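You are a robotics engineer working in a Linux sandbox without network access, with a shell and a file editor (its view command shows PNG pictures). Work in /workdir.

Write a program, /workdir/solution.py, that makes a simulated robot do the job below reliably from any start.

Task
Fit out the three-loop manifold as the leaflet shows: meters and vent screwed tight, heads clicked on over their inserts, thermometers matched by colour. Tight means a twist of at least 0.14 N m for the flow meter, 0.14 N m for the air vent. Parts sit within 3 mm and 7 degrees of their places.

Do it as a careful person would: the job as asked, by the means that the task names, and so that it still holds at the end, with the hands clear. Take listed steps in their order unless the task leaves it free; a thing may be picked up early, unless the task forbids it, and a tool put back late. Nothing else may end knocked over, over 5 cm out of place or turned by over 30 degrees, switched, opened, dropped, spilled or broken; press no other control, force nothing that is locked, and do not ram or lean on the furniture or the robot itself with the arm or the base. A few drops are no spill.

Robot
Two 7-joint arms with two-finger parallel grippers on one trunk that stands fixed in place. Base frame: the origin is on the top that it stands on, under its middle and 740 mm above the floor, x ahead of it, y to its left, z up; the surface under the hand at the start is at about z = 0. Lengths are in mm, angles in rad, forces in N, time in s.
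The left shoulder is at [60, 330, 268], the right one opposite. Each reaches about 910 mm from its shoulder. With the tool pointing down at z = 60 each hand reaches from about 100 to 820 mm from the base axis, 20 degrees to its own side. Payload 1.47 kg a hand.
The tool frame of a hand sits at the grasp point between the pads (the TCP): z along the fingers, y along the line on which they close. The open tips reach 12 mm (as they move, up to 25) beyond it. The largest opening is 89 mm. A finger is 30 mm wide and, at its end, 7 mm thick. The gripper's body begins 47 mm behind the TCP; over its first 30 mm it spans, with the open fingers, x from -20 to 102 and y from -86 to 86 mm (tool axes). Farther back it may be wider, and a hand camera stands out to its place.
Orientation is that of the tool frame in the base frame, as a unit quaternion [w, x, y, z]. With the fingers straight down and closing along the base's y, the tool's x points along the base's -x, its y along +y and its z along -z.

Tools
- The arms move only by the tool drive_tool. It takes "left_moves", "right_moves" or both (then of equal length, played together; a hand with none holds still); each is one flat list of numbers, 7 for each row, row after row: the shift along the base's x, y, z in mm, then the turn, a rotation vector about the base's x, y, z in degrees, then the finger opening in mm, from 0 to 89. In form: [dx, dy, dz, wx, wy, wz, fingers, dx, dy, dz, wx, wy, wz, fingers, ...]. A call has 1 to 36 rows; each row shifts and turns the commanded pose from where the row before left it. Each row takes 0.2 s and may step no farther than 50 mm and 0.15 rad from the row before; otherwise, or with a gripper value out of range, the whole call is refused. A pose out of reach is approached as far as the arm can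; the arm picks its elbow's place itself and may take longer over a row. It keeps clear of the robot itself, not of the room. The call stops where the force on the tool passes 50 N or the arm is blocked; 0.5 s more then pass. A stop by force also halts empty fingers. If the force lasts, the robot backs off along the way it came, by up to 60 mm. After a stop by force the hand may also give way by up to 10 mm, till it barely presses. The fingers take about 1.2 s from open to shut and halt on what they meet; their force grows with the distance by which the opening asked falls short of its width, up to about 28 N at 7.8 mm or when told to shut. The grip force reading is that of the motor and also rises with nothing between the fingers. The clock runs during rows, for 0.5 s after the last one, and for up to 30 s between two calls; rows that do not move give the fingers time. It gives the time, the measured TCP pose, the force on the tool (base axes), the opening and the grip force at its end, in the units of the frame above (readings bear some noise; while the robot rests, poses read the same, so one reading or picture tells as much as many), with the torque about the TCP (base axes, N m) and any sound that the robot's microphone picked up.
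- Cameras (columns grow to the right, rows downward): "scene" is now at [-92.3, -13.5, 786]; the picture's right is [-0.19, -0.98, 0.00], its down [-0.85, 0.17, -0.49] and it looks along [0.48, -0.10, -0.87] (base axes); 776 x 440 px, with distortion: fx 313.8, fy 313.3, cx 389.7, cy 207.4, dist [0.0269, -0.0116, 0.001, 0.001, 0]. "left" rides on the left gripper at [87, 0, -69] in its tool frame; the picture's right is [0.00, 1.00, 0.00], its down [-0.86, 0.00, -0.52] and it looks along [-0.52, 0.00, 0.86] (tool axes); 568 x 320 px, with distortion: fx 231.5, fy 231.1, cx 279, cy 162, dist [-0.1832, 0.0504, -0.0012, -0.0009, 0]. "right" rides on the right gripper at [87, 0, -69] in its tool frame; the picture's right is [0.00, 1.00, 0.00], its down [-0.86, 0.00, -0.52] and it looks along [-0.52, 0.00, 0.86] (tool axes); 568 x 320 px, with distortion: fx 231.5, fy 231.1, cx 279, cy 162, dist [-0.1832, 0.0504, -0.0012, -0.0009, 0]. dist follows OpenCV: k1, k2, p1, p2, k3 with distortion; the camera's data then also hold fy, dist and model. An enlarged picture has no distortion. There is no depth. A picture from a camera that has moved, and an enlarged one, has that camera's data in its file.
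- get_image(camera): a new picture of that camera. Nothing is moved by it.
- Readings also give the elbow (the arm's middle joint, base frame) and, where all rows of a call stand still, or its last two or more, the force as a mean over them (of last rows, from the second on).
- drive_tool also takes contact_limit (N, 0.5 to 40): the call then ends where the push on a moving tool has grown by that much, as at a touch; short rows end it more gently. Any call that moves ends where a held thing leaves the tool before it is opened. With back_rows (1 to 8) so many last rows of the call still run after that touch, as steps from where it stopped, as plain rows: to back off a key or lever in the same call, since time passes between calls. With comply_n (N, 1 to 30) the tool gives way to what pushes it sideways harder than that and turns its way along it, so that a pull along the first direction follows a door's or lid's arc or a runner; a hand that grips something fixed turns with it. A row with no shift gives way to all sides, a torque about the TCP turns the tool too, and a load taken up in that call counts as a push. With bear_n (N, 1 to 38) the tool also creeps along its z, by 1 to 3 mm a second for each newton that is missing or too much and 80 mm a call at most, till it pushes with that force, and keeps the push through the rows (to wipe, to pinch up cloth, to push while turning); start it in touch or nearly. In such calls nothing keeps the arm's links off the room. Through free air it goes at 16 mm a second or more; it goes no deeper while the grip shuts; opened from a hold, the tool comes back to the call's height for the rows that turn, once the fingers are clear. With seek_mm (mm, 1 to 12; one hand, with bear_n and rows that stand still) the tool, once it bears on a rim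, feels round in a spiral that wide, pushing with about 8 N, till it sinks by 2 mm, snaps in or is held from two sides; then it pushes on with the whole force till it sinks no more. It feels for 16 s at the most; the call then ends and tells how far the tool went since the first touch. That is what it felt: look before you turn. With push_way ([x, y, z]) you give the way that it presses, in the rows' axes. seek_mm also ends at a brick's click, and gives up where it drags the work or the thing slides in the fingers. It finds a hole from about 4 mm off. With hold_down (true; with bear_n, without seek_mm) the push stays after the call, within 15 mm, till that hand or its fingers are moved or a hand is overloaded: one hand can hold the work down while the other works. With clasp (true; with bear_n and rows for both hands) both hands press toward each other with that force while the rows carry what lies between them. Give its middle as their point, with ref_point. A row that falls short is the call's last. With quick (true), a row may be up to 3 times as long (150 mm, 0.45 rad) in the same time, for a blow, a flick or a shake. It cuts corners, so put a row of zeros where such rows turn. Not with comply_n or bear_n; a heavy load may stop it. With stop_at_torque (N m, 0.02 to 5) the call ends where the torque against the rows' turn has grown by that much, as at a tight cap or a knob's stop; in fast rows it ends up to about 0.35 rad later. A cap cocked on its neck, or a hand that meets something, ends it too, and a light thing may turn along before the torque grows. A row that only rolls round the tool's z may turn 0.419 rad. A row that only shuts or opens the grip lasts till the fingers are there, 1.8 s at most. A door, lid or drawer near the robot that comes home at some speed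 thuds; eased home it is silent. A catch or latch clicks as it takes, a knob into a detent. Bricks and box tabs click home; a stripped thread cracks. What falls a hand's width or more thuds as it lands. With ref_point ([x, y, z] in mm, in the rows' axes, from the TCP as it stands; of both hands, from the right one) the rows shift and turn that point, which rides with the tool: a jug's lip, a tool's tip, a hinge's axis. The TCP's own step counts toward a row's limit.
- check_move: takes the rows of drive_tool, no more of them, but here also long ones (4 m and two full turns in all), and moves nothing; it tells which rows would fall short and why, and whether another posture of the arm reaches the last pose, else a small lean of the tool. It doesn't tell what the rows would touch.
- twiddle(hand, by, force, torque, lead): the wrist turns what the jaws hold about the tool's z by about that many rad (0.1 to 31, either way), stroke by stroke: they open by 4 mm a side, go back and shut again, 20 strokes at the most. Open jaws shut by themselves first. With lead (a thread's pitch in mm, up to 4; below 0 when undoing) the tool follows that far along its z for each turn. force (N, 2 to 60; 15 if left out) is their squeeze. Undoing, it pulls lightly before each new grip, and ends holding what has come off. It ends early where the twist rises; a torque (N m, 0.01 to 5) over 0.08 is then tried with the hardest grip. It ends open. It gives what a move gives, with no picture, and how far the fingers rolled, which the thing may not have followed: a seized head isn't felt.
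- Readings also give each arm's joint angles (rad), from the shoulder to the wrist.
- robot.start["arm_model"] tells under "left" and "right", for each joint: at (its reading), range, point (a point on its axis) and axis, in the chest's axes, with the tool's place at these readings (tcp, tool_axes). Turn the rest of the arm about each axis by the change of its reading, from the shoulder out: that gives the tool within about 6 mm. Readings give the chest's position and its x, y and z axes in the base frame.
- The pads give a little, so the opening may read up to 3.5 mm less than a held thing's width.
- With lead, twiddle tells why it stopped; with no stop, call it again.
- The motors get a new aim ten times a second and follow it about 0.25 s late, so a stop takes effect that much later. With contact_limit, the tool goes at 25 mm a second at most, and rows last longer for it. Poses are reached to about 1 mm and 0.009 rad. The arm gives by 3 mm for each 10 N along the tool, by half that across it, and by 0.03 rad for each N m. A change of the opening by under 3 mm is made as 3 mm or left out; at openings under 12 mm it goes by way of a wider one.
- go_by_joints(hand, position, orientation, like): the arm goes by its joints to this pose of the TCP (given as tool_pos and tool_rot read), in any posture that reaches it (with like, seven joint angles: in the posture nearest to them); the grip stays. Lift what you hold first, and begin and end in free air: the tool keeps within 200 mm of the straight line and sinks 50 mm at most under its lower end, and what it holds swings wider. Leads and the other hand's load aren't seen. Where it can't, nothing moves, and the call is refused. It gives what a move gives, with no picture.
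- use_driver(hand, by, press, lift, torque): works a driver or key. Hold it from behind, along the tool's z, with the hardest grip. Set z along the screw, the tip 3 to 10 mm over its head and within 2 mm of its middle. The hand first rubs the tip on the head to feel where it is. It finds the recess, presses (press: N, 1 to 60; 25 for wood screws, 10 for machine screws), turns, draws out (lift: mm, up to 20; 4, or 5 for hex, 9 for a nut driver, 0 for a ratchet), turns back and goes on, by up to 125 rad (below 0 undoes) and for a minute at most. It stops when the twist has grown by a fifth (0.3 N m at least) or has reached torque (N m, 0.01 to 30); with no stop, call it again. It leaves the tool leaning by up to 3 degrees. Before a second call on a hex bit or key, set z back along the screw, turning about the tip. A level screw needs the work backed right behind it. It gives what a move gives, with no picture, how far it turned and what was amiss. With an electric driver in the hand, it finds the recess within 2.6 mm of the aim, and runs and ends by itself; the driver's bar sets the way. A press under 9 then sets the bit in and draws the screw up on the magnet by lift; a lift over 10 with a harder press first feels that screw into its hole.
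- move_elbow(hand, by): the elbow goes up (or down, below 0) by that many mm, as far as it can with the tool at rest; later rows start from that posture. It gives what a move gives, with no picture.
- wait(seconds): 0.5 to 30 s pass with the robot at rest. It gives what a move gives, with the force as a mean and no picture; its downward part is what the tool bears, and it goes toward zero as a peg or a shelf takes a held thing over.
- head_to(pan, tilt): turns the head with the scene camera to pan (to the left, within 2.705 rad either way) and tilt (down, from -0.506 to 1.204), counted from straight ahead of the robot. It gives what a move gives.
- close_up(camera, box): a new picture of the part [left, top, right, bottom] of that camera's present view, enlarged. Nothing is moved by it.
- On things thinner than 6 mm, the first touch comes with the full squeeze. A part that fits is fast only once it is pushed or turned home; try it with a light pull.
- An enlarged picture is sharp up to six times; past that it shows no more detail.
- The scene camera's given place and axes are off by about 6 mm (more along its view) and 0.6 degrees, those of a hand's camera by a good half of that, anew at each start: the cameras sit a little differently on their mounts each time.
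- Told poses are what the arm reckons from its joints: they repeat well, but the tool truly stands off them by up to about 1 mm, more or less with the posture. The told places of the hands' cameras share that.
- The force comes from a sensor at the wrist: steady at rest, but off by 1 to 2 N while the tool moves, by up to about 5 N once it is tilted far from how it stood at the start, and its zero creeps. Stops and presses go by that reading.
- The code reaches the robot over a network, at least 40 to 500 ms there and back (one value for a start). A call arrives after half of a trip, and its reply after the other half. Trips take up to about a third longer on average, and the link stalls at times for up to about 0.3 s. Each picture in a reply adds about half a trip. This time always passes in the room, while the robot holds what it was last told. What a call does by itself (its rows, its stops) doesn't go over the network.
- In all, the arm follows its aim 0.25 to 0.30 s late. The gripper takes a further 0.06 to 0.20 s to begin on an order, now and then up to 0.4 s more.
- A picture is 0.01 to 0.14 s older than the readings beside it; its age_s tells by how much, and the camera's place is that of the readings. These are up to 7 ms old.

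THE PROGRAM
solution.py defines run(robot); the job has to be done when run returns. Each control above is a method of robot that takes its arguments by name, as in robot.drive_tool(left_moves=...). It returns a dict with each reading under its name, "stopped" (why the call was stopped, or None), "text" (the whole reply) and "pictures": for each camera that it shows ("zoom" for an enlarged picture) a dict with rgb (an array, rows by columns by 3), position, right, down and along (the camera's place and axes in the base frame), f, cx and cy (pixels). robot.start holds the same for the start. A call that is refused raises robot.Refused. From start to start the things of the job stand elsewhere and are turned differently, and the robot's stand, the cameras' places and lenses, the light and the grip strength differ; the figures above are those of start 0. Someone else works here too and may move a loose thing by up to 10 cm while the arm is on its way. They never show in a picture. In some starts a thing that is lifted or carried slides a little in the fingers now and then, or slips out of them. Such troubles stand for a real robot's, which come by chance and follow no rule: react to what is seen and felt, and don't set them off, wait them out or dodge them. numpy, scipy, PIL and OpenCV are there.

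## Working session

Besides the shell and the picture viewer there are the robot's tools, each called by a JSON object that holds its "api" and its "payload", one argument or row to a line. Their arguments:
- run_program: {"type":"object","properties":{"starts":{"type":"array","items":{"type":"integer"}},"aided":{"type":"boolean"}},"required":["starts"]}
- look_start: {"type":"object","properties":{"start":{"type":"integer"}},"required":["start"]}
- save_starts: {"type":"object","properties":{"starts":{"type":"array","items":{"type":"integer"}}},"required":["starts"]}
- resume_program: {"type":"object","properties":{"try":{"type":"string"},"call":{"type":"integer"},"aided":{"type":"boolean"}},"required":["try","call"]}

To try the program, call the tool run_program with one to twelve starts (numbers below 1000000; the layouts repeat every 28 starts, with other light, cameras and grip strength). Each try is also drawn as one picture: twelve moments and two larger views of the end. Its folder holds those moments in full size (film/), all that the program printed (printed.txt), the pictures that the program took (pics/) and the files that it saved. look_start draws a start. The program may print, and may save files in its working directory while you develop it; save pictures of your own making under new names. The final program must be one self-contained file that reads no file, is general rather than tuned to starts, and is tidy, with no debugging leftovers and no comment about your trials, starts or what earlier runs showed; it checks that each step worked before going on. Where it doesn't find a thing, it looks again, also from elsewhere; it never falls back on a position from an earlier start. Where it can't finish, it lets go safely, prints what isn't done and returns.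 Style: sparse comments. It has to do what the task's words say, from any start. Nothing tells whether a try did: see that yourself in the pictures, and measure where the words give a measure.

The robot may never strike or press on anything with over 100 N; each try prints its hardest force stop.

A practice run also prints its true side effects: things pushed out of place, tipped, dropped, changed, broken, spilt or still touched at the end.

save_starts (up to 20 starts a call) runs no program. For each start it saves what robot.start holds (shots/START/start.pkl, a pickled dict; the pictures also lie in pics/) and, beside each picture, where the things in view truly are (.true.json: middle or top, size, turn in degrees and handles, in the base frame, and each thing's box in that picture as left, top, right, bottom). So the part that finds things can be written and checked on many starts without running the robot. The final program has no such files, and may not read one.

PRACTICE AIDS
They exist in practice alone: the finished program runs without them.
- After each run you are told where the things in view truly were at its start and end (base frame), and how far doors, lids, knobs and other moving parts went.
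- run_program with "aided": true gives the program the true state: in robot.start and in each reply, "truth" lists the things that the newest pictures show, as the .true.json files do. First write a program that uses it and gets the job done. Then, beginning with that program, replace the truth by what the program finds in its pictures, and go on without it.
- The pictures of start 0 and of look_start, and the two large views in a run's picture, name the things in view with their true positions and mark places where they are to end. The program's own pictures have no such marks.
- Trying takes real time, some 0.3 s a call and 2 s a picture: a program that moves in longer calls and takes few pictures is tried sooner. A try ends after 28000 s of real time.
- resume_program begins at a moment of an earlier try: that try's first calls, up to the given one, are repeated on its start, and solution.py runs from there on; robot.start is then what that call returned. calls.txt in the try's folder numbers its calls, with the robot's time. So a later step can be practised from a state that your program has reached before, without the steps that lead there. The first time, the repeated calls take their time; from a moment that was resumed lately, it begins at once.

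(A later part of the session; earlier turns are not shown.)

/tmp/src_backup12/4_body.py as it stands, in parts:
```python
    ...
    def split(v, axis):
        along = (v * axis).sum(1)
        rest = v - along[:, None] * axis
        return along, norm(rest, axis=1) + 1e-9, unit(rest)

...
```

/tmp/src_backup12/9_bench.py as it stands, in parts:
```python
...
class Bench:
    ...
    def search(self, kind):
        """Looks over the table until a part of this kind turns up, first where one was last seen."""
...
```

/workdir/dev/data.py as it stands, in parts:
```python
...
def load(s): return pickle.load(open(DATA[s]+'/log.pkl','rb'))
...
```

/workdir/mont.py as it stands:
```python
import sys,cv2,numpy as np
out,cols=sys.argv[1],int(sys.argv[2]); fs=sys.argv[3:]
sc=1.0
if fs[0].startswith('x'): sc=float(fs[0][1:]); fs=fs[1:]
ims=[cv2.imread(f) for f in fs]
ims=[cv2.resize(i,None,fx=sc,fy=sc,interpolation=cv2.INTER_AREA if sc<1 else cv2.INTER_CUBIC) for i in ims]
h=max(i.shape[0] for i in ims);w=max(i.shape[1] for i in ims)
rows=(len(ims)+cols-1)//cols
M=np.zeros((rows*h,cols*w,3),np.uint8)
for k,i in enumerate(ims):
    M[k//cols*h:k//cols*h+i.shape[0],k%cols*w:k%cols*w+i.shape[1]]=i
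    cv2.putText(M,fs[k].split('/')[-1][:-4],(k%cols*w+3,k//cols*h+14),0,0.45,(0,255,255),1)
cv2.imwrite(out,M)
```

```bash
cd /workdir && grep -n "def touches" -B2 -A32 src/8_plan.py; grep -n "def top_hold" -A10 src/8_plan.py; grep -n "class Port" -A32 src/9_bench.py
```

```text
92-
93-@cache
94:def touches(kind):
95-    """Ways to set the finger tips on top of a part: upright, or else leaning on their edge."""
96-    opening, top = (8, 26) if kind is INSERT else (0, kind.body.length)
97-    found = [Hold(kind, Z * (top + tip_reach(opening)), DOWN, opening)]
98-    for lean, flip in grid(rad([20, 32, 42]), (0, np.pi)):
99-        R = spin(1, lean) @ DOWN @ spin(2, flip)
100-        edge = vec(-15 * np.sign(R[2, 0]), 0, tip_reach(opening))
101-        found.append(Hold(kind, Z * top - R @ edge, R, opening, 2.0))
102-    return found
103-
104-
105-def top_hold(kind):
106-    """The way to hold a part from above, for screwing it."""
107-    low, high, radius = kind.grips[0]
108-    return Hold(kind, Z * (max(low + 1, high - 24) + tip_reach(2 * radius)), DOWN, 2 * radius)
109-
110-
111-def way_up(R):
112-    """The way in which a tool rises without moving across its pads."""
113-    return unit(Z - R[..., 2:, 1] * R[..., 1])
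114-
115-
116-def leeway(shapes, p, R, openings, rises=(0,)):
117-    """The clearance of the hand at tool poses (n) over these finger openings and heights above them."""
118-    balls = np.vstack([hand_balls(opening)[:None if k == 0 else -24] for k, opening in enumerate(openings)])
119-    centres = carried(balls, p, R)
120-    up = way_up(R)[:, None]
121-    return np.min([clearance(shapes, centres + rise * up, balls[:, 3], 8) for rise in rises], 0)
122-
123-
124-def slid(points, pivot, slides):
125-    """Where points (n, 3) come to by slides (m, 3): shifts along x and y, and a turn about the pivot."""
126-    return carried(points - pivot, pivot + slides * (1, 1, 0), spin(2, slides[:, 2]))
105:def top_hold(kind):
106-    """The way to hold a part from above, for screwing it."""
107-    low, high, radius = kind.grips[0]
108-    return Hold(kind, Z * (max(low + 1, high - 24) + tip_reach(2 * radius)), DOWN, 2 * radius)
109-
110-
111-def way_up(R):
112-    """The way in which a tool rises without moving across its pads."""
113-    return unit(Z - R[..., 2:, 1] * R[..., 1])
114-
115-
11:class Port:
12-    """A place on the manifold, with the part that stands in it."""
13-    kind: Kind
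14-    mouth: np.ndarray
15-    part: Part = None
16-    is_done: bool = False
17-
18-    def foot(self, depth):
19-        return self.mouth - depth * Z
20-
21-    def fill(self, depth):
22-        self.part = Part(self.kind, self.foot(depth), Z)
23-
24-
25-class Bench:
26-    """What is known of the things on the table, and the ways to look for them."""
27-
28-    def __init__(self, robot):
29-        self.link = Link(robot)
30-        self.manifold, self.clutter = [], UNSEEN
31-        self.holders, self.parts, self.ports = [], [], []
32-        self.overview, self.span, self.last_seen = None, None, {}
33-        self.arms = [Arm(self.link, hand, self.obstacles) for hand in HANDS]
34-        self.arms[0].other, self.arms[1].other = self.arms[::-1]
35-
36-    def fixtures(self):
37-        """All that is known to be neither wood nor a loose part."""
38-        fitted = [shape for port in self.ports if port.part for shape in port.part.shapes]
39-        return self.manifold[1:] + self.clutter + fitted
40-
41-    def obstacles(self, *but):
42-        loose = [shape for part in self.parts for shape in part.shapes]
43-        shapes = self.manifold[:1] + self.fixtures() + self.holders + loose
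```

View /workdir/runs/052_start617/film.png

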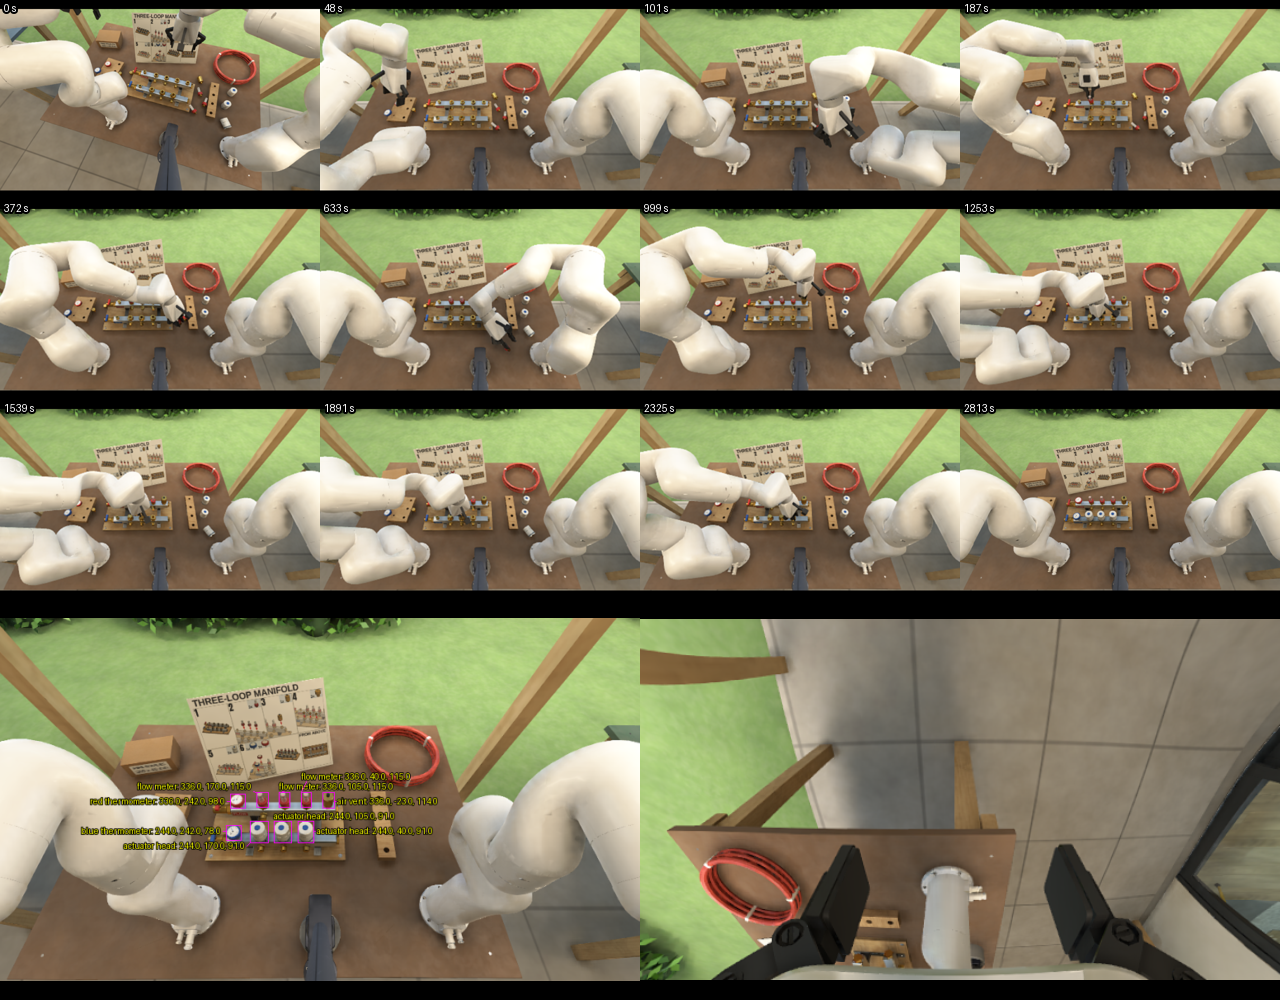

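```bash
cd /workdir && sed -n '496,566p' runs/052_start617/calls.txt | awk '{printf "%s:%s:%s ", $1, $2, substr($4,1,5)}'; echo; python3 mont.py /tmp/m.png 3 runs/052_start617/pics/{538,543,548,556,563}_zoom.png
cat > /tmp/probe_ins.py <<'EOF'
import numpy as np
def run(robot):
    s = robot.start
    print({k: s[k] for k in ('left_tool_pos', 'left_tool_rot', 'left_finger_gap', 'left_ft_force', 'left_joint angles')})
    def show(tag):
        r = robot.close_up(camera='left', box=[170, 100, 400, 300])
        r = robot.get_image(camera='left')
        print(tag, [(t['centre'], t['tilt'], t['yaw']) for t in r.get('truth', []) if t['name'] == 'valve insert'])
    show('now')
EOF
cp /tmp/probe_ins.py solution.py
```

```text
496:1235.2:drive 497:1235.3:close 498:1236.6:check 499:1238.0:drive 500:1245.8:drive 501:1250.1:drive 502:1250.2:check 503:1252.5:drive 504:1252.6:close 505:1255.1:drive 506:1256.2:check 507:1263.1:drive 508:1264.2:go_by 509:1264.2:check 510:1266.5:drive 511:1266.6:close 512:1267.8:drive 513:1271.8:drive 514:1273.1:drive 515:1274.0:drive 516:1274.8:drive 517:1275.7:drive 518:1276.5:drive 519:1277.3:drive 520:1278.2:drive 521:1279.2:drive 522:1280.5:drive 523:1284.0:drive 524:1286.6:drive 525:1286.7:check 526:1290.8:drive 527:1292.0:go_by 528:1292.1:check 529:1294.7:drive 530:1297.4:drive 531:1298.3:drive 532:1299.1:drive 533:1300.0:drive 534:1300.8:drive 535:1301.7:drive 536:1302.5:drive 537:1303.4:drive 538:1304.8:drive 539:1305.6:drive 540:1306.5:drive 541:1308.0:drive 542:1309.0:drive 543:1309.8:drive 544:1312.6:drive 545:1313.5:drive 546:1314.3:drive 547:1315.2:drive 548:1316.0:drive 549:1316.9:drive 550:1317.7:drive 551:1318.5:drive 552:1320.0:drive 553:1320.8:drive 554:1321.7:drive 555:1322.5:drive 556:1323.6:drive 557:1324.7:drive 558:1325.5:drive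 559:1328.2:drive 560:1331.2:drive 561:1332.6:check 562:1334.2:drive 563:1334.3:check 564:1336.9:drive 565:1339.7:drive 566:1340.5:drive 
```

{"api": "resume_program", "payload": {
  "try": "052_start617",
  "call": 530,
  "aided": true
}}

```text
start 617: the program ran to its end; ended at 1298 s after 2 calls; force stops 0; side effects: ufh insert2 is still touched; picture: runs/053_start617/film.png
truly, at the start (base frame, mm): valve insert middle [322.0, 417.0, 15.0], turned -115.0 degrees; valve insert middle [348.0, 350.0, 15.0], turned -177.0 degrees; blue thermometer middle [295.0, 559.0, 21.0], turned -48.0 degrees; red thermometer middle [362.0, 519.0, 22.0], turned -94.0 degrees; actuator head middle [386.0, -299.0, 27.0], turned -114.0 degrees; flow meter middle [212.0, -92.0, 17.0], turned -66.0 degrees; actuator head middle [290.0, -271.0, 27.0], turned -95.0 degrees; flow meter middle [278.0, -155.0, 14.0], turned -100.0 degrees; actuator head middle [182.0, -282.0, 20.0], turned 31.0 degrees; flow meter middle [339.0, -111.0, 14.0], turned -64.0 degrees; air vent middle [427.0, -100.0, 16.0], turned -154.0 degrees; manifold leaflet middle [596.0, 178.0, 133.0], turned -75.0 degrees; valve holder middle [330.0, 491.0, 12.0], turned -94.0 degrees; meter holder middle [310.0, -195.0, 12.0], turned -90.0 degrees; staple carton middle [570.0, 600.0, 35.0], turned -78.0 degrees
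truly, at the end (base frame, mm): valve insert middle [244.0, 170.0, 80.0], turned -88.0 degrees; valve insert middle [322.0, 417.0, 15.0], turned -115.0 degrees; valve insert middle [238.0, 105.0, 86.0], turned 91.0 degrees; blue thermometer middle [295.0, 559.0, 21.0], turned -48.0 degrees; actuator head middle [386.0, -299.0, 27.0], turned -114.0 degrees; flow meter middle [336.0, 105.0, 115.0], turned -29.0 degrees; actuator head middle [290.0, -271.0, 27.0], turned -95.0 degrees; flow meter middle [336.0, 40.0, 115.0], turned -128.0 degrees; actuator head middle [182.0, -282.0, 20.0], turned 31.0 degrees; air vent middle [336.0, -23.0, 114.0], turned -27.0 degrees; meter holder middle [310.0, -195.0, 12.0], turned -90.0 degrees; manifold leaflet middle [596.0, 178.0, 133.0], turned -75.0 degrees; valve holder middle [330.0, 491.0, 12.0], turned -94.0 degrees
{'left_tool_pos': [243.8, 104.6, 125.7], 'left_tool_rot': [-0.002, -0.501, 0.865, 0.0], 'left_finger_gap': 8.8, 'left_ft_force': [-0.3, 1.2, 0.7], 'left_joint angles': [0.857, -0.471, 0.03, 2.803, 0.023, 0.81, -1.225]}
now [([244.0, 170.0, 80.0], 0, -88.0), ([322.0, 417.0, 15.0], 0, -115.0), ([238.0, 105.0, 86.0], 37, 91.0)]
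```

```bash
cd /workdir && cp /tmp/final_v4.py solution.py; python3 mont.py /tmp/m.png 2 runs/052_start617/pics/{556,563}_zoom.png $(ls runs/053_start617/pics/*.png | tail -2)
```

```text
(no output)
```

```bash
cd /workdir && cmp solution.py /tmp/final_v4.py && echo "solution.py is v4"
```

```text
solution.py is v4
```

View /tmp/m.png

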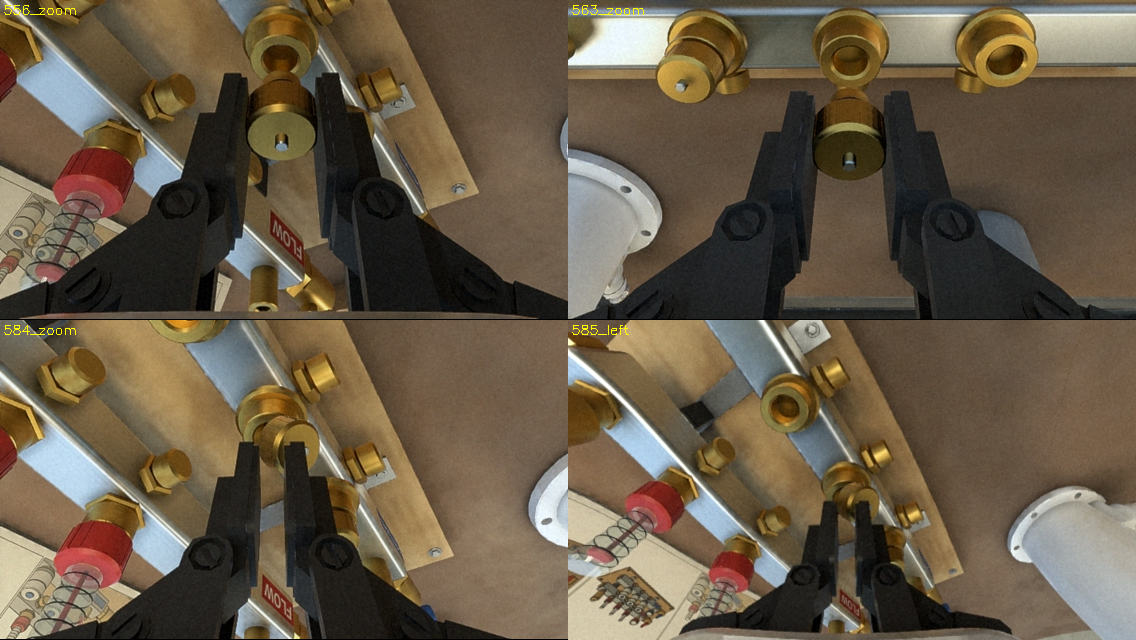

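```bash
cd /workdir && cp /tmp/probe_ins.py solution.py
```

```text
(no output)
```

{"api": "resume_program", "payload": {
  "try": "052_start617",
  "call": 504,
  "aided": true
}}

```text
start 617: the program ran to its end; ended at 1253 s after 2 calls; force stops 0; side effects: ufh insert2 is still touched; picture: runs/054_start617/film.png
truly, at the start (base frame, mm): valve insert middle [322.0, 417.0, 15.0], turned -115.0 degrees; valve insert middle [348.0, 350.0, 15.0], turned -177.0 degrees; blue thermometer middle [295.0, 559.0, 21.0], turned -48.0 degrees; red thermometer middle [362.0, 519.0, 22.0], turned -94.0 degrees; actuator head middle [386.0, -299.0, 27.0], turned -114.0 degrees; flow meter middle [212.0, -92.0, 17.0], turned -66.0 degrees; actuator head middle [290.0, -271.0, 27.0], turned -95.0 degrees; flow meter middle [278.0, -155.0, 14.0], turned -100.0 degrees; actuator head middle [182.0, -282.0, 20.0], turned 31.0 degrees; flow meter middle [339.0, -111.0, 14.0], turned -64.0 degrees; air vent middle [427.0, -100.0, 16.0], turned -154.0 degrees; manifold leaflet middle [596.0, 178.0, 133.0], turned -75.0 degrees; valve holder middle [330.0, 491.0, 12.0], turned -94.0 degrees; meter holder middle [310.0, -195.0, 12.0], turned -90.0 degrees; staple carton middle [570.0, 600.0, 35.0], turned -78.0 degrees
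truly, at the end (base frame, mm): valve insert middle [244.0, 170.0, 80.0], turned -88.0 degrees; valve insert middle [322.0, 417.0, 15.0], turned -115.0 degrees; valve insert middle [240.0, 99.0, 118.0], turned -18.0 degrees; blue thermometer middle [295.0, 559.0, 21.0], turned -48.0 degrees; red thermometer middle [362.0, 519.0, 22.0], turned -94.0 degrees; actuator head middle [386.0, -299.0, 27.0], turned -114.0 degrees; flow meter middle [336.0, 105.0, 115.0], turned -29.0 degrees; actuator head middle [290.0, -271.0, 27.0], turned -95.0 degrees; flow meter middle [336.0, 40.0, 115.0], turned -128.0 degrees; actuator head middle [182.0, -282.0, 20.0], turned 31.0 degrees; air vent middle [336.0, -23.0, 114.0], turned -27.0 degrees; meter holder middle [310.0, -195.0, 12.0], turned -90.0 degrees; manifold leaflet middle [596.0, 178.0, 133.0], turned -75.0 degrees; valve holder middle [330.0, 491.0, 12.0], turned -94.0 degrees
{'left_tool_pos': [241.2, 100.6, 138.0], 'left_tool_rot': [0.002, -0.502, 0.865, 0.001], 'left_finger_gap': 22.4, 'left_ft_force': [-0.3, 0.8, -0.3], 'left_joint angles': [1.035, -0.499, -0.134, 2.78, -0.089, 0.859, -1.115]}
now [([322.0, 417.0, 15.0], 0, -115.0), ([240.0, 99.0, 118.0], 0, -18.0)]
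```

{"api": "resume_program", "payload": {
  "try": "052_start617",
  "call": 514,
  "aided": true
}}

```text
start 617: the program ran to its end; ended at 1273 s after 2 calls; force stops 0; side effects: ufh insert2 is still touched; picture: runs/055_start617/film.png
truly, at the start (base frame, mm): valve insert middle [322.0, 417.0, 15.0], turned -115.0 degrees; valve insert middle [348.0, 350.0, 15.0], turned -177.0 degrees; blue thermometer middle [295.0, 559.0, 21.0], turned -48.0 degrees; red thermometer middle [362.0, 519.0, 22.0], turned -94.0 degrees; actuator head middle [386.0, -299.0, 27.0], turned -114.0 degrees; flow meter middle [212.0, -92.0, 17.0], turned -66.0 degrees; actuator head middle [290.0, -271.0, 27.0], turned -95.0 degrees; flow meter middle [278.0, -155.0, 14.0], turned -100.0 degrees; actuator head middle [182.0, -282.0, 20.0], turned 31.0 degrees; flow meter middle [339.0, -111.0, 14.0], turned -64.0 degrees; air vent middle [427.0, -100.0, 16.0], turned -154.0 degrees; manifold leaflet middle [596.0, 178.0, 133.0], turned -75.0 degrees; valve holder middle [330.0, 491.0, 12.0], turned -94.0 degrees; meter holder middle [310.0, -195.0, 12.0], turned -90.0 degrees; staple carton middle [570.0, 600.0, 35.0], turned -78.0 degrees
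truly, at the end (base frame, mm): valve insert middle [244.0, 170.0, 80.0], turned -88.0 degrees; valve insert middle [322.0, 417.0, 15.0], turned -115.0 degrees; valve insert middle [249.0, 103.0, 92.0], turned 101.0 degrees; blue thermometer middle [295.0, 559.0, 21.0], turned -48.0 degrees; actuator head middle [386.0, -299.0, 27.0], turned -114.0 degrees; flow meter middle [336.0, 105.0, 115.0], turned -29.0 degrees; actuator head middle [290.0, -271.0, 27.0], turned -95.0 degrees; flow meter middle [336.0, 40.0, 115.0], turned -128.0 degrees; actuator head middle [182.0, -282.0, 20.0], turned 31.0 degrees; flow meter middle [336.0, 170.0, 115.0], turned 33.0 degrees; air vent middle [336.0, -23.0, 114.0], turned -27.0 degrees; meter holder middle [310.0, -195.0, 12.0], turned -90.0 degrees; manifold leaflet middle [596.0, 178.0, 133.0], turned -75.0 degrees; valve holder middle [330.0, 491.0, 12.0], turned -94.0 degrees
{'left_tool_pos': [246.6, 103.4, 112.1], 'left_tool_rot': [0.002, 1.0, -0.002, -0.004], 'left_finger_gap': 22.4, 'left_ft_force': [-0.3, 1.2, 0.4], 'left_joint angles': [0.794, -0.424, 0.091, 2.813, 0.065, 0.754, 0.826]}
now [([244.0, 170.0, 80.0], 0, -88.0), ([322.0, 417.0, 15.0], 0, -115.0), ([249.0, 103.0, 92.0], 0, 101.0)]
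```

{"api": "resume_program", "payload": {
  "try": "052_start617",
  "call": 521,
  "aided": true
}}

```text
start 617: the program ran to its end; ended at 1280 s after 2 calls; force stops 0; side effects: ufh insert2 is still touched; picture: runs/056_start617/film.png
truly, at the start (base frame, mm): valve insert middle [322.0, 417.0, 15.0], turned -115.0 degrees; valve insert middle [348.0, 350.0, 15.0], turned -177.0 degrees; blue thermometer middle [295.0, 559.0, 21.0], turned -48.0 degrees; red thermometer middle [362.0, 519.0, 22.0], turned -94.0 degrees; actuator head middle [386.0, -299.0, 27.0], turned -114.0 degrees; flow meter middle [212.0, -92.0, 17.0], turned -66.0 degrees; actuator head middle [290.0, -271.0, 27.0], turned -95.0 degrees; flow meter middle [278.0, -155.0, 14.0], turned -100.0 degrees; actuator head middle [182.0, -282.0, 20.0], turned 31.0 degrees; flow meter middle [339.0, -111.0, 14.0], turned -64.0 degrees; air vent middle [427.0, -100.0, 16.0], turned -154.0 degrees; manifold leaflet middle [596.0, 178.0, 133.0], turned -75.0 degrees; valve holder middle [330.0, 491.0, 12.0], turned -94.0 degrees; meter holder middle [310.0, -195.0, 12.0], turned -90.0 degrees; staple carton middle [570.0, 600.0, 35.0], turned -78.0 degrees
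truly, at the end (base frame, mm): valve insert middle [244.0, 170.0, 80.0], turned -88.0 degrees; valve insert middle [322.0, 417.0, 15.0], turned -115.0 degrees; valve insert middle [248.0, 103.0, 92.0], turned 101.0 degrees; blue thermometer middle [295.0, 559.0, 21.0], turned -48.0 degrees; actuator head middle [386.0, -299.0, 27.0], turned -114.0 degrees; flow meter middle [336.0, 105.0, 115.0], turned -29.0 degrees; actuator head middle [290.0, -271.0, 27.0], turned -95.0 degrees; flow meter middle [336.0, 40.0, 115.0], turned -128.0 degrees; actuator head middle [182.0, -282.0, 20.0], turned 31.0 degrees; flow meter middle [336.0, 170.0, 115.0], turned 33.0 degrees; air vent middle [336.0, -23.0, 114.0], turned -27.0 degrees; meter holder middle [310.0, -195.0, 12.0], turned -90.0 degrees; manifold leaflet middle [596.0, 178.0, 133.0], turned -75.0 degrees; valve holder middle [330.0, 491.0, 12.0], turned -94.0 degrees
{'left_tool_pos': [246.1, 102.8, 112.1], 'left_tool_rot': [0.002, 1.0, -0.002, -0.004], 'left_finger_gap': 22.4, 'left_ft_force': [-0.6, 0.9, 0.7], 'left_joint angles': [0.792, -0.424, 0.096, 2.813, 0.066, 0.754, 0.827]}
now [([244.0, 170.0, 80.0], 0, -88.0), ([322.0, 417.0, 15.0], 0, -115.0), ([248.0, 103.0, 92.0], 1, 101.0)]
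```

```bash
cd /workdir && cp /tmp/final_v4.py solution.py
```

```text
(no output)
```

```bash
cd /workdir && grep -c "above its seat" runs/0[345]*/printed.txt | grep -v ":0"; grep -h "above its seat" runs/0[345]*/printed.txt | sort | uniq -c; grep -h "does not go into" runs/0[345]*/printed.txt | sort | uniq -c
cat > /tmp/sink.py <<'EOF'
import glob,re,sys,numpy as np
R=[]
for f in sorted(sum([glob.glob(f'/workdir/runs/{a}*/log.txt') for a in sys.argv[1:]],[])):
    L=open(f).read().split('\n')
    for i,l in enumerate(L):
        if ' ENTER ' not in l: continue
        mouth=np.array(eval(re.search(r'\[.*\]',l)[0]))
        h=next((x for x in L[i-1:i-4:-1] if ' HOLD ' in x),'')
        if 'valve insert' not in h: continue
        j=next((k for k in range(i+1,min(i+40,len(L))) if re.search(r'LET_GO| ENTER | HOLD |!!',L[k])),None)
        if j is None or 'LET_GO' not in L[j]: continue
        dr=[x for x in L[i:j] if ' drive ' in x]
        pos=[eval(re.search(r'-> (\[.*?\])',x)[1]) for x in dr]; F=[eval(re.search(r' F (\[.*?\])',x)[1]) for x in dr]
        k=max(n for n,x in enumerate(dr) if 'comply_n' in x or 'seek_mm' in x)
        foot=np.array(eval(re.search(r'\[.*\]',L[j])[0])); nx=next((x for x in L[j:] if re.search(r'= feel|!!',x)),'')
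        sink=pos[k][2]-pos[-1][2]
        R.append((round(sink,1),round(float(mouth[2]-foot[2]-sink),1),round(max(x[2] for x in F)-F[0][2],1),nx.split()[-1],'seek' in dr[k],f.split('/')[3],i))
print(len(R),'sink',np.percentile([r[0] for r in R],[0,1,5,25,50,75,100]).round(1),'entry',np.percentile([r[1] for r in R],[0,1,5,25,50,75,95,99,100]).round(1),'F',np.percentile([r[2] for r in R],[0,5,25,50,75,100]).round(1))
for r in sorted(R)[:14]: print(r)
EOF
python3 /tmp/sink.py 031 032 034 035 036 037 040 041
```

```text
runs/052_start617/printed.txt:23
      5 valve insert: it stands 10 mm above its seat
     18 valve insert: it stands 9 mm above its seat
      1 actuator head: it does not go into the port
      1 flow meter: it does not go into the port
      2 valve insert: it does not go into the port
192 sink [0. 0. 0. 0. 0. 0. 0.] entry [ 5.1  5.5  7.1  8.9  9.6 10.6 13.  13.4 13.9] F [0.  0.  0.5 0.8 1.  1.6]
(0.0, 5.1, 1.0, '7.2', False, '032_start25', 419)
(0.0, 5.3, 0.3, '6.2', False, '031_start18', 414)
(0.0, 5.5, 0.9, '6.8', False, '037_start92', 588)
(0.0, 5.9, 0.6, '5.7', False, '040_start233', 565)
(0.0, 6.0, 0.4, '5.8', False, '034_start31', 436)
(0.0, 6.4, 0.2, '4.8', False, '040_start261', 694)
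(0.0, 6.7, 1.0, '5.2', False, '037_start53', 466)
(0.0, 6.7, 1.2, '5.6', False, '035_start40', 327)
(0.0, 6.8, 1.0, '6.4', False, '031_start24', 349)
(0.0, 7.1, 0.5, '5.5', False, '037_start52', 378)
(0.0, 7.1, 0.5, '5.7', False, '035_start45', 403)
(0.0, 7.1, 0.6, '4.9', False, '031_start19', 380)
(0.0, 7.1, 1.3, '5.6', False, '040_start177', 446)
(0.0, 7.2, 0.5, '5.2', False, '031_start19', 485)
```

```bash
cd /workdir && sed -n 419,432p runs/032_start25/log.txt | cut -c1-230; echo; sed -n 588,598p runs/037_start92/log.txt | cut -c1-230; grep -n "'press'\|Arm.press" -B1 -A8 dev/harness.py | head -40
```

```text
1177.4 #500 HOLD valve insert sup [0.38, 0.36, 0.38, 0.36, 0.13, 0.08, 0.13, 0.3, 0.3, 0.31, 0.14, 0.15, 0.19, 0.16, 0.2, 0.24] n 69 dfoot [0.0, 0.0, 0.0] dang 0.0 before err [0.2, -0.8, -0.0] Ttilt 1 after err [0.2, -0.8, -0.0] T
1177.4 #500 ENTER [243.7, 105.9, 77.5]
1178.8 #501     drive l [0.5, -0.3, -4.6, 0.1, -0.3, -0.0]  -> [233.0, 87.5, 123.0] gap 22.9 F [1.7, -0.7, -0.9] 
1182.5 #502     drive l [0.0, 0.0, -28.5, 0.0, 0.0, 0.0] {'contact_limit': 3} -> [233.1, 87.2, 98.9] gap 22.9 F [1.9, -0.8, 0.1] ['stopped in row 16 (left hand): the force on the tool changed by as much as was asked; the commanded
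1183.8 #503     drive l [0.0, 0.0, -9.0, 0.0, 0.0, 0.0] {'contact_limit': 7, 'comply_n': 1.5} -> [233.1, 86.7, 97.8] gap 22.9 F [1.9, -1.7, -3.5] ['stopped in row 4 (left hand): the force on the tool changed by as much as was aske
1189.0 #509 PRESS l 22 9.5  Fz [5, 10, 14, 18, 23, 0] lat 1.6 drift 0.8 sunk 1.6 gap 22.9
1189.0 #509 LET_GO foot [243.9, 104.3, 72.4]
1190.0 #510     drive l [0.0, 0.0, 0.0, 0.0, 0.0, 0.0]  -> [233.2, 85.9, 97.6] gap 31.7 F [1.6, -0.5, -0.6] 
1193.5 #511     drive l [0.1, -0.0, 71.0, 0.0, 0.0, 0.0] {'contact_limit': 15} -> [233.2, 86.3, 168.1] gap 31.7 F [1.8, -0.8, -0.5] 
1193.5 #511 FASTEN valve insert
1196.2 #512     drive l [0.0, 0.0, 0.0, 0.0, 0.0, 0.0]  -> [233.2, 86.3, 167.9] gap 7.5 F [1.8, -0.8, -0.5] 
1196.2 #512 HOVER left [244.0, 106.0, 116.0] tilt 0
1200.0 #515     TRAVEL  l [244.0, 106.0, 186.0] dev 0.01 dt 3.8
1200.0 #516 FEEL tilt 0

1446.2 #612 HOLD valve insert sup [0.43, 0.43, 0.44, 0.41, 0.25, 0.34, 0.33, 0.17, 0.12, 0.1, 0.11, 0.09, 0.1, 0.07, 0.12, 0.16] dfoot [0.0, 0.0, 0.0] dang 0.0 before err [-1.0, -0.9, 0.1] Ttilt 1 after err [-1.0, -0.9, 0.1] Ttilt
1446.2 #612 ENTER [244.6, -130.4, 77.5]
1447.7 #613     drive r [0.5, 0.4, -3.6, 0.3, -0.2, -0.0]  -> [248.5, -127.6, 133.7] gap 22.8 F [1.3, -1.1, -0.8] 
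1451.5 #614     drive r [0.0, 0.0, -28.5, 0.0, 0.0, 0.0] {'contact_limit': 3} -> [247.6, -128.4, 108.6] gap 22.8 F [0.9, -1.0, -0.4] ['stopped in row 16 (right hand): the force on the tool changed by as much as was asked; the comm
1452.7 #615     drive r [0.0, 0.0, -9.0, 0.0, 0.0, 0.0] {'contact_limit': 7, 'comply_n': 1.5} -> [247.7, -128.4, 108.6] gap 22.8 F [0.8, -1.1, 0.1] ['stopped in row 3 (right hand): the force on the tool changed by as much as was a
1458.9 #622 PRESS r 22 10.2  Fz [5, 3, 10, 14, 20, 24, 0] lat 5.6 drift 0.8 sunk 2.7 gap 22.8
1458.9 #622 LET_GO foot [244.1, -130.3, 72.0]
1460.0 #623     drive r [0.0, 0.0, 0.0, 0.0, 0.0, 0.0]  -> [246.9, -128.7, 105.8] gap 31.1 F [1.2, -1.0, -0.7] 
1463.6 #624     drive r [0.0, -0.0, 74.5, 0.0, 0.0, 0.0] {'contact_limit': 15} -> [246.8, -128.7, 180.9] gap 31.1 F [1.3, -1.1, -0.7] 
1463.6 #624 FASTEN valve insert
1466.3 #625     drive r [0.0, 0.0, 0.0, 0.0, 0.0, 0.0]  -> [246.7, -128.7, 180.6] gap 8.8 F [1.3, -1.2, -0.6] 
87-_wrap(Bench, 'search', lambda s, kind: kind.name)
88:_pr = Arm.press
89-def _p(self, force, depth):
90-    _S['quiet'] = True; tr = []; dr = self.drive; p0, f0 = self.pose[0], self.force
91-    def spy(*a, **k): r = dr(*a, **k); tr.append((self.pose[0] - p0, self.force - f0, self.gap)); return r
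92-    self.drive = spy
93-    try: out = _pr(self, force, depth)
94-    finally: del self.drive; _S['quiet'] = False
95-    if tr: L('PRESS', self.hand[0], force, _r(depth), 'snap' * out, 'Fz', [int(f[2]) for _, f, _ in tr], 'lat', _r(max(norm(f[:2]) for _, f, _ in tr)), 'drift', _r(max(norm(p[:2]) for p, _, _ in tr)), 'sunk', _r(-tr[-1][0][2]), 'gap', tr[-1][2])
96-    return out
97:Arm.press = _p
98-_bg = best_grasp
99-def best_grasp(planners, part, holds, **k):
100-    import sys
101-    who = sys._getframe(1).f_code.co_name
102-    if who == 'cost': return _bg(planners, part, holds, **k)
103-    t0 = _tm.process_time(); g = _bg(planners, part, holds, **k); b = _S['bench']
104-    L('PLAN', who, part.kind.name, len(holds), f'cost {g.cost:.1f} {_tm.process_time() - t0:.1f}s', _dump('plan', part=_pt(part), parts=[_pt(p) for p in b.parts], ports=[(p.kind.name, p.mouth, p.part and _pt(p.part), p.is_done) for p in b.ports], manifold=[_sh(s) for s in b.manifold], clutter=[_sh(s) for s in b.clutter], holders=[_sh(s) for s in b.holders], overview=_vw(b.overview), span=b.span, state={k: v for k, v in b.link.state.items() if k.startswith(('left_', 'right_'))}) if g.cost > 4 else '')
105-    return g
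```

```bash
cd /workdir && cat > /tmp/sink.py <<'EOF'
import glob,re,sys,numpy as np
R=[]
for f in sorted(sum([glob.glob(f'/workdir/runs/{a}*/log.txt') for a in sys.argv[1:]],[])):
    L=open(f).read().split('\n')
    for i,l in enumerate(L):
        m=re.search(r'PRESS . 22 (\S+) .*sunk (\S+)',l)
        if m:
            nx=next((x for x in L[i:] if re.search(r'= feel|!!',x)),'')
            R.append((float(m[2]),round(13-float(m[1]),1),nx.split()[-1],re.search(r'Fz \[.*?\]',l)[0],f.split('/')[3],i))
print(len(R),'sink',np.percentile([r[0] for r in R],[0,1,5,25,50,75,100]).round(1),'entry',np.percentile([r[1] for r in R],[0,1,5,25,50,75,95,99,100]).round(1))
for r in sorted(R)[:10]: print(r)
print([r[:3] for r in sorted(R,key=lambda r:-r[1])[:6]])
EOF
python3 /tmp/sink.py 031 032 034 035 036 037 040 041; grep -h "PRESS . 43" runs/0[34]*/log.txt | cut -c1-140 | head -12; grep -h "PRESS . 34" runs/0[34]*/log.txt | wc -l;  grep -h "PRESS . 43" runs/0[34]*/log.txt | wc -l
```

```text
192 sink [ 0.1  0.4  1.7  3.9  5.6  6.8 11.3] entry [1.6 1.7 2.1 2.9 3.7 6.2 7.3 7.5 8.1]
(0.1, 7.0, '4.9', 'Fz [6, 12, 15, 19, 25, 0]', '031_start19', 384)
(0.2, 6.9, '5.6', 'Fz [3, 8, 9, 13, 17, 19, 23, 0]', '040_start177', 450)
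(0.4, 4.9, '6.2', 'Fz [7, 14, 18, 24, 1]', '031_start18', 418)
(0.5, 7.3, '4.9', 'Fz [6, 11, 15, 20, 27, 0]', '035_start54', 447)
(1.0, 7.1, '4.6', 'Fz [3, 5, 8, 11, 13, 16, 17, 20, 23, 0]', '037_start64', 476)
(1.2, 6.3, '4.7', 'Fz [5, 10, 13, 19, 26, -1]', '034_start54', 442)
(1.4, 7.5, '2.8', 'Fz [4, 10, 9, 16, 21, 25, -1]', '032_start5', 403)
(1.5, 4.5, '5.7', 'Fz [3, 5, 7, 10, 13, 13, 16, 20, 22, 0]', '040_start233', 569)
(1.6, 3.5, '7.2', 'Fz [5, 10, 14, 18, 23, 0]', '032_start25', 423)
(1.6, 8.1, '6.2', 'Fz [3, 10, 16, 20, 26, 2]', '032_start5', 355)
[(1.6, 8.1, '6.2'), (5.5, 7.6, '-0.3'), (1.4, 7.5, '2.8'), (6.1, 7.5, '0.2'), (5.7, 7.5, '0.1'), (2.4, 7.4, '2.6')]
1862.3 #849 PRESS r 43 4.7  Fz [3, 7, 10, 12, 15, 17, 21, 24, 27, 30, 30, 33, 36, 38, 41, 45, 0] lat 6.2 drift 4.0 sunk 1.4 gap 0.0
1396.3 #613 PRESS r 43 5.0 snap Fz [6, 11, 17, 24, 29, 31, 0] lat 7.0 drift 3.5 sunk 1.2 gap 0.0
1500.5 #677 PRESS r 43 4.5  Fz [6, 12, 19, 23, 26, 32, 36, 41, 46, 4] lat 6.2 drift 3.5 sunk 1.4 gap 0.0
1240.2 #534 PRESS r 43 4.5  Fz [6, 12, 19, 24, 28, 30, 34, 42, 46, 0] lat 5.8 drift 1.9 sunk 1.8 gap 7.6
1382.8 #625 PRESS r 43 6.6  Fz [6, 13, 18, 25, 30, 30, 31, 36, 41, 47, 0] lat 5.8 drift 2.8 sunk 3.9 gap 7.2
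1626.1 #774 PRESS r 43 6.6 snap Fz [5, 12, 17, 22, 29, 34, 36, 41, 45, 0] lat 12.8 drift 6.9 sunk 3.6 gap 0.0
1523.3 #689 PRESS l 43 4.5  Fz [4, 8, 12, 15, 19, 21, 24, 28, 31, 35, 38, 41, 44, 0] lat 5.1 drift 2.4 sunk 0.6 gap 0.0
1840.8 #901 PRESS r 43 4.8  Fz [3, 7, 10, 12, 16, 20, 24, 26, 30, 32, 36, 41, 43, 0] lat 9.0 drift 3.3 sunk 1.5 gap 0.0
1594.7 #761 PRESS r 43 4.9  Fz [3, 8, 10, 14, 17, 20, 23, 26, 29, 32, 36, 40, 41, 45, 0] lat 10.3 drift 3.7 sunk 1.5 gap 0.0
1245.8 #539 PRESS r 43 4.6  Fz [6, 12, 18, 24, 30, 36, 34, 44, 0] lat 7.6 drift 2.0 sunk 2.1 gap 7.3
2249.0 #1121 PRESS r 43 4.4  Fz [3, 7, 12, 15, 18, 20, 25, 29, 33, 37, 40, 45, 0] lat 10.2 drift 2.8 sunk 1.1 gap 0.0
1881.2 #844 PRESS r 43 4.8  Fz [4, 7, 11, 15, 17, 20, 21, 25, 30, 34, 37, 40, 44, 0] lat 9.4 drift 2.9 sunk 1.6 gap 0.0
334
13
```

```bash
cd /workdir && grep -l "does not go into" runs/0[345]*/printed.txt; python3 - <<'EOF'
import json,numpy as np,glob,re
exec(open('/workdir/dev/logs.py').read())
def tcp(f):
    j=json.load(open(f)); j=j.get('camera',j) if isinstance(j.get('camera'),dict) else j
    C=np.array([j['right'],j['down'],j['along']]).T
    return np.array(j['position']),C
for n in (548,556,563):
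    p,C=tcp(f'runs/052_start617/pics/{n}_zoom.json'); print(n,p.round(1),C[:,2].round(2))
for run in ('051_start602','052_start616'):
    print(run)
    fs=sorted(glob.glob(f'runs/{run}/pics/*_zoom.json'),key=lambda f:int(re.search(r'(\d+)_zoom',f)[1]))
    print(' '.join(f"{re.search(r'(\d+)_zoom',f)[1]}:{','.join(str(int(v)) for v in tcp(f)[0])}" for f in fs if 450<int(re.search(r'(\d+)_zoom',f)[1])<900))
EOF
```

```text
runs/043_start580/printed.txt
runs/045_start593/printed.txt
runs/051_start602/printed.txt
runs/052_start616/printed.txt
548 [346.1 441.6 180.5] [ 0.01 -0.51 -0.86]
556 [197.7  25.5 207.9] [ 0.26  0.45 -0.85]
563 [332.1 104.1 212.2] [-0.52  0.01 -0.85]
051_start602
469:358,88,315 472:463,56,285 479:462,50,170 484:461,51,171 499:306,168,297 502:376,78,285 516:223,147,178 521:225,147,178 527:319,-87,206 578:290,5,297 581:195,-39,284 587:228,152,180 592:228,152,180 599:265,-279,208 648:270,-55,390 651:337,-134,392 664:315,153,391 667:402,109,389 678:186,111,392 681:-13,125,311 684:-69,217,281 702:6,124,223 708:7,125,222 718:207,-126,122 724:209,-131,89 726:207,-125,121 732:207,-125,122 738:209,-130,162 761:124,114,306 765:15,116,274 778:143,112,222 784:146,114,221 792:278,-131,134 817:224,-725,320 820:217,-836,290 825:220,-731,222 831:219,-731,223 841:275,-13,136 873:333,-600,320 876:350,-708,290 883:331,-606,222 888:331,-606,223 899:276,-77,137
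052_start616
488:311,-11,298 491:205,-38,285 496:215,-20,179 501:216,-18,180 510:266,-276,207 557:341,118,312 560:362,12,281 573:341,117,224 592:362,123,416 595:367,132,314 599:475,123,284 602:369,131,315 605:474,102,283 621:466,171,170 626:466,170,169 646:224,100,312 650:150,20,281 667:221,103,223 672:222,101,223 683:270,-14,390 687:133,-172,312 691:238,-146,280 697:147,-197,217 702:147,-196,217 710:276,-128,137 716:277,-133,102 718:276,-133,105 720:276,-134,106 722:276,-133,178 738:99,-649,305 742:-8,-640,274 748:118,-659,223 753:118,-658,222 761:277,-132,138 803:404,-714,320 806:511,-728,288 812:483,-815,117 817:483,-816,117 831:227,-119,258 862:242,-579,320 866:192,-675,288 872:131,-652,117 877:131,-652,116 886:247,-211,262
```

```bash
cd /workdir && python3 mont.py /tmp/m.png 3 runs/051_start602/pics/{708,718,724,726,732,738}_zoom.png runs/052_start616/pics/{702,710,716,718,720,722}_zoom.png; python3 - <<'EOF'
import re
for run in ('051_start602','052_start616'):
    L=[l.split() for l in open(f'/workdir/runs/{run}/calls.txt') if l[0].isdigit()]
    lo,hi=(640,705) if '602' in run else (635,690)
    print(run,' '.join(f"{l[0]}:{l[1]}:{l[3][:2]}" for l in L[lo:hi]))
EOF
```

```text
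051_start602 641:1512.0:go 642:1514.8:dr 643:1516.2:go 644:1521.7:dr 645:1523.1:go 646:1523.4:ch 647:1523.7:cl 648:1524.9:dr 649:1531.0:dr 650:1532.5:dr 651:1536.5:dr 652:1536.8:cl 653:1538.3:ch 654:1540.6:dr 655:1543.1:dr 656:1546.5:dr 657:1549.9:dr 658:1551.4:go 659:1553.4:dr 660:1553.7:ch 661:1556.1:dr 662:1556.4:cl 663:1557.9:dr 664:1561.5:dr 665:1562.7:dr 666:1569.0:dr 667:1570.2:dr 668:1570.5:cl 669:1572.9:dr 670:1573.2:cl 671:1574.8:dr 672:1578.3:dr 673:1579.6:dr 674:1586.0:dr 675:1588.1:dr 676:1588.4:cl 677:1590.0:dr 678:1593.6:dr 679:1594.9:dr 680:1601.5:dr 681:1605.2:dr 682:1605.5:cl 683:1608.0:ch 684:1610.0:dr 685:1613.6:dr 686:1615.0:go 687:1619.4:dr 688:1620.8:dr 689:1621.1:ch 690:1624.4:dr 691:1628.7:dr 692:1630.1:dr 693:1634.5:dr 694:1635.0:ch 695:1636.8:dr 696:1641.4:dr 697:1642.8:go 698:1648.4:dr 699:1650.8:go 700:1651.1:ch 701:1655.3:dr 702:1656.7:go 703:1660.7:dr 704:1660.9:cl 705:1661.4:ch
052_start616 636:1573.8:dr 637:1574.2:ch 638:1577.2:dr 639:1577.5:ch 640:1577.9:cl 641:1579.1:dr 642:1585.4:dr 643:1587.1:dr 644:1591.1:dr 645:1591.4:cl 646:1593.0:ch 647:1596.9:dr 648:1600.8:dr 649:1602.2:go 650:1604.8:dr 651:1605.1:ch 652:1607.7:dr 653:1608.0:cl 654:1609.6:dr 655:1613.2:dr 656:1614.6:dr 657:1625.3:dr 658:1626.5:dr 659:1626.9:cl 660:1628.4:dr 661:1628.7:cl 662:1630.3:dr 663:1630.6:cl 664:1634.7:dr 665:1635.0:cl 666:1637.9:ch 667:1641.6:dr 668:1648.3:dr 669:1655.0:dr 670:1656.4:go 671:1656.7:ch 672:1660.2:dr 673:1664.5:dr 674:1665.8:dr 675:1670.5:dr 676:1670.8:ch 677:1673.1:dr 678:1674.6:go 679:1676.5:dr 680:1676.8:cl 681:1677.3:ch 682:1679.0:dr 683:1680.4:go 684:1680.7:cl 685:1683.3:dr 686:1683.6:ch 687:1686.3:dr 688:1688.0:go 689:1688.3:ch 690:1688.6:cl
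```

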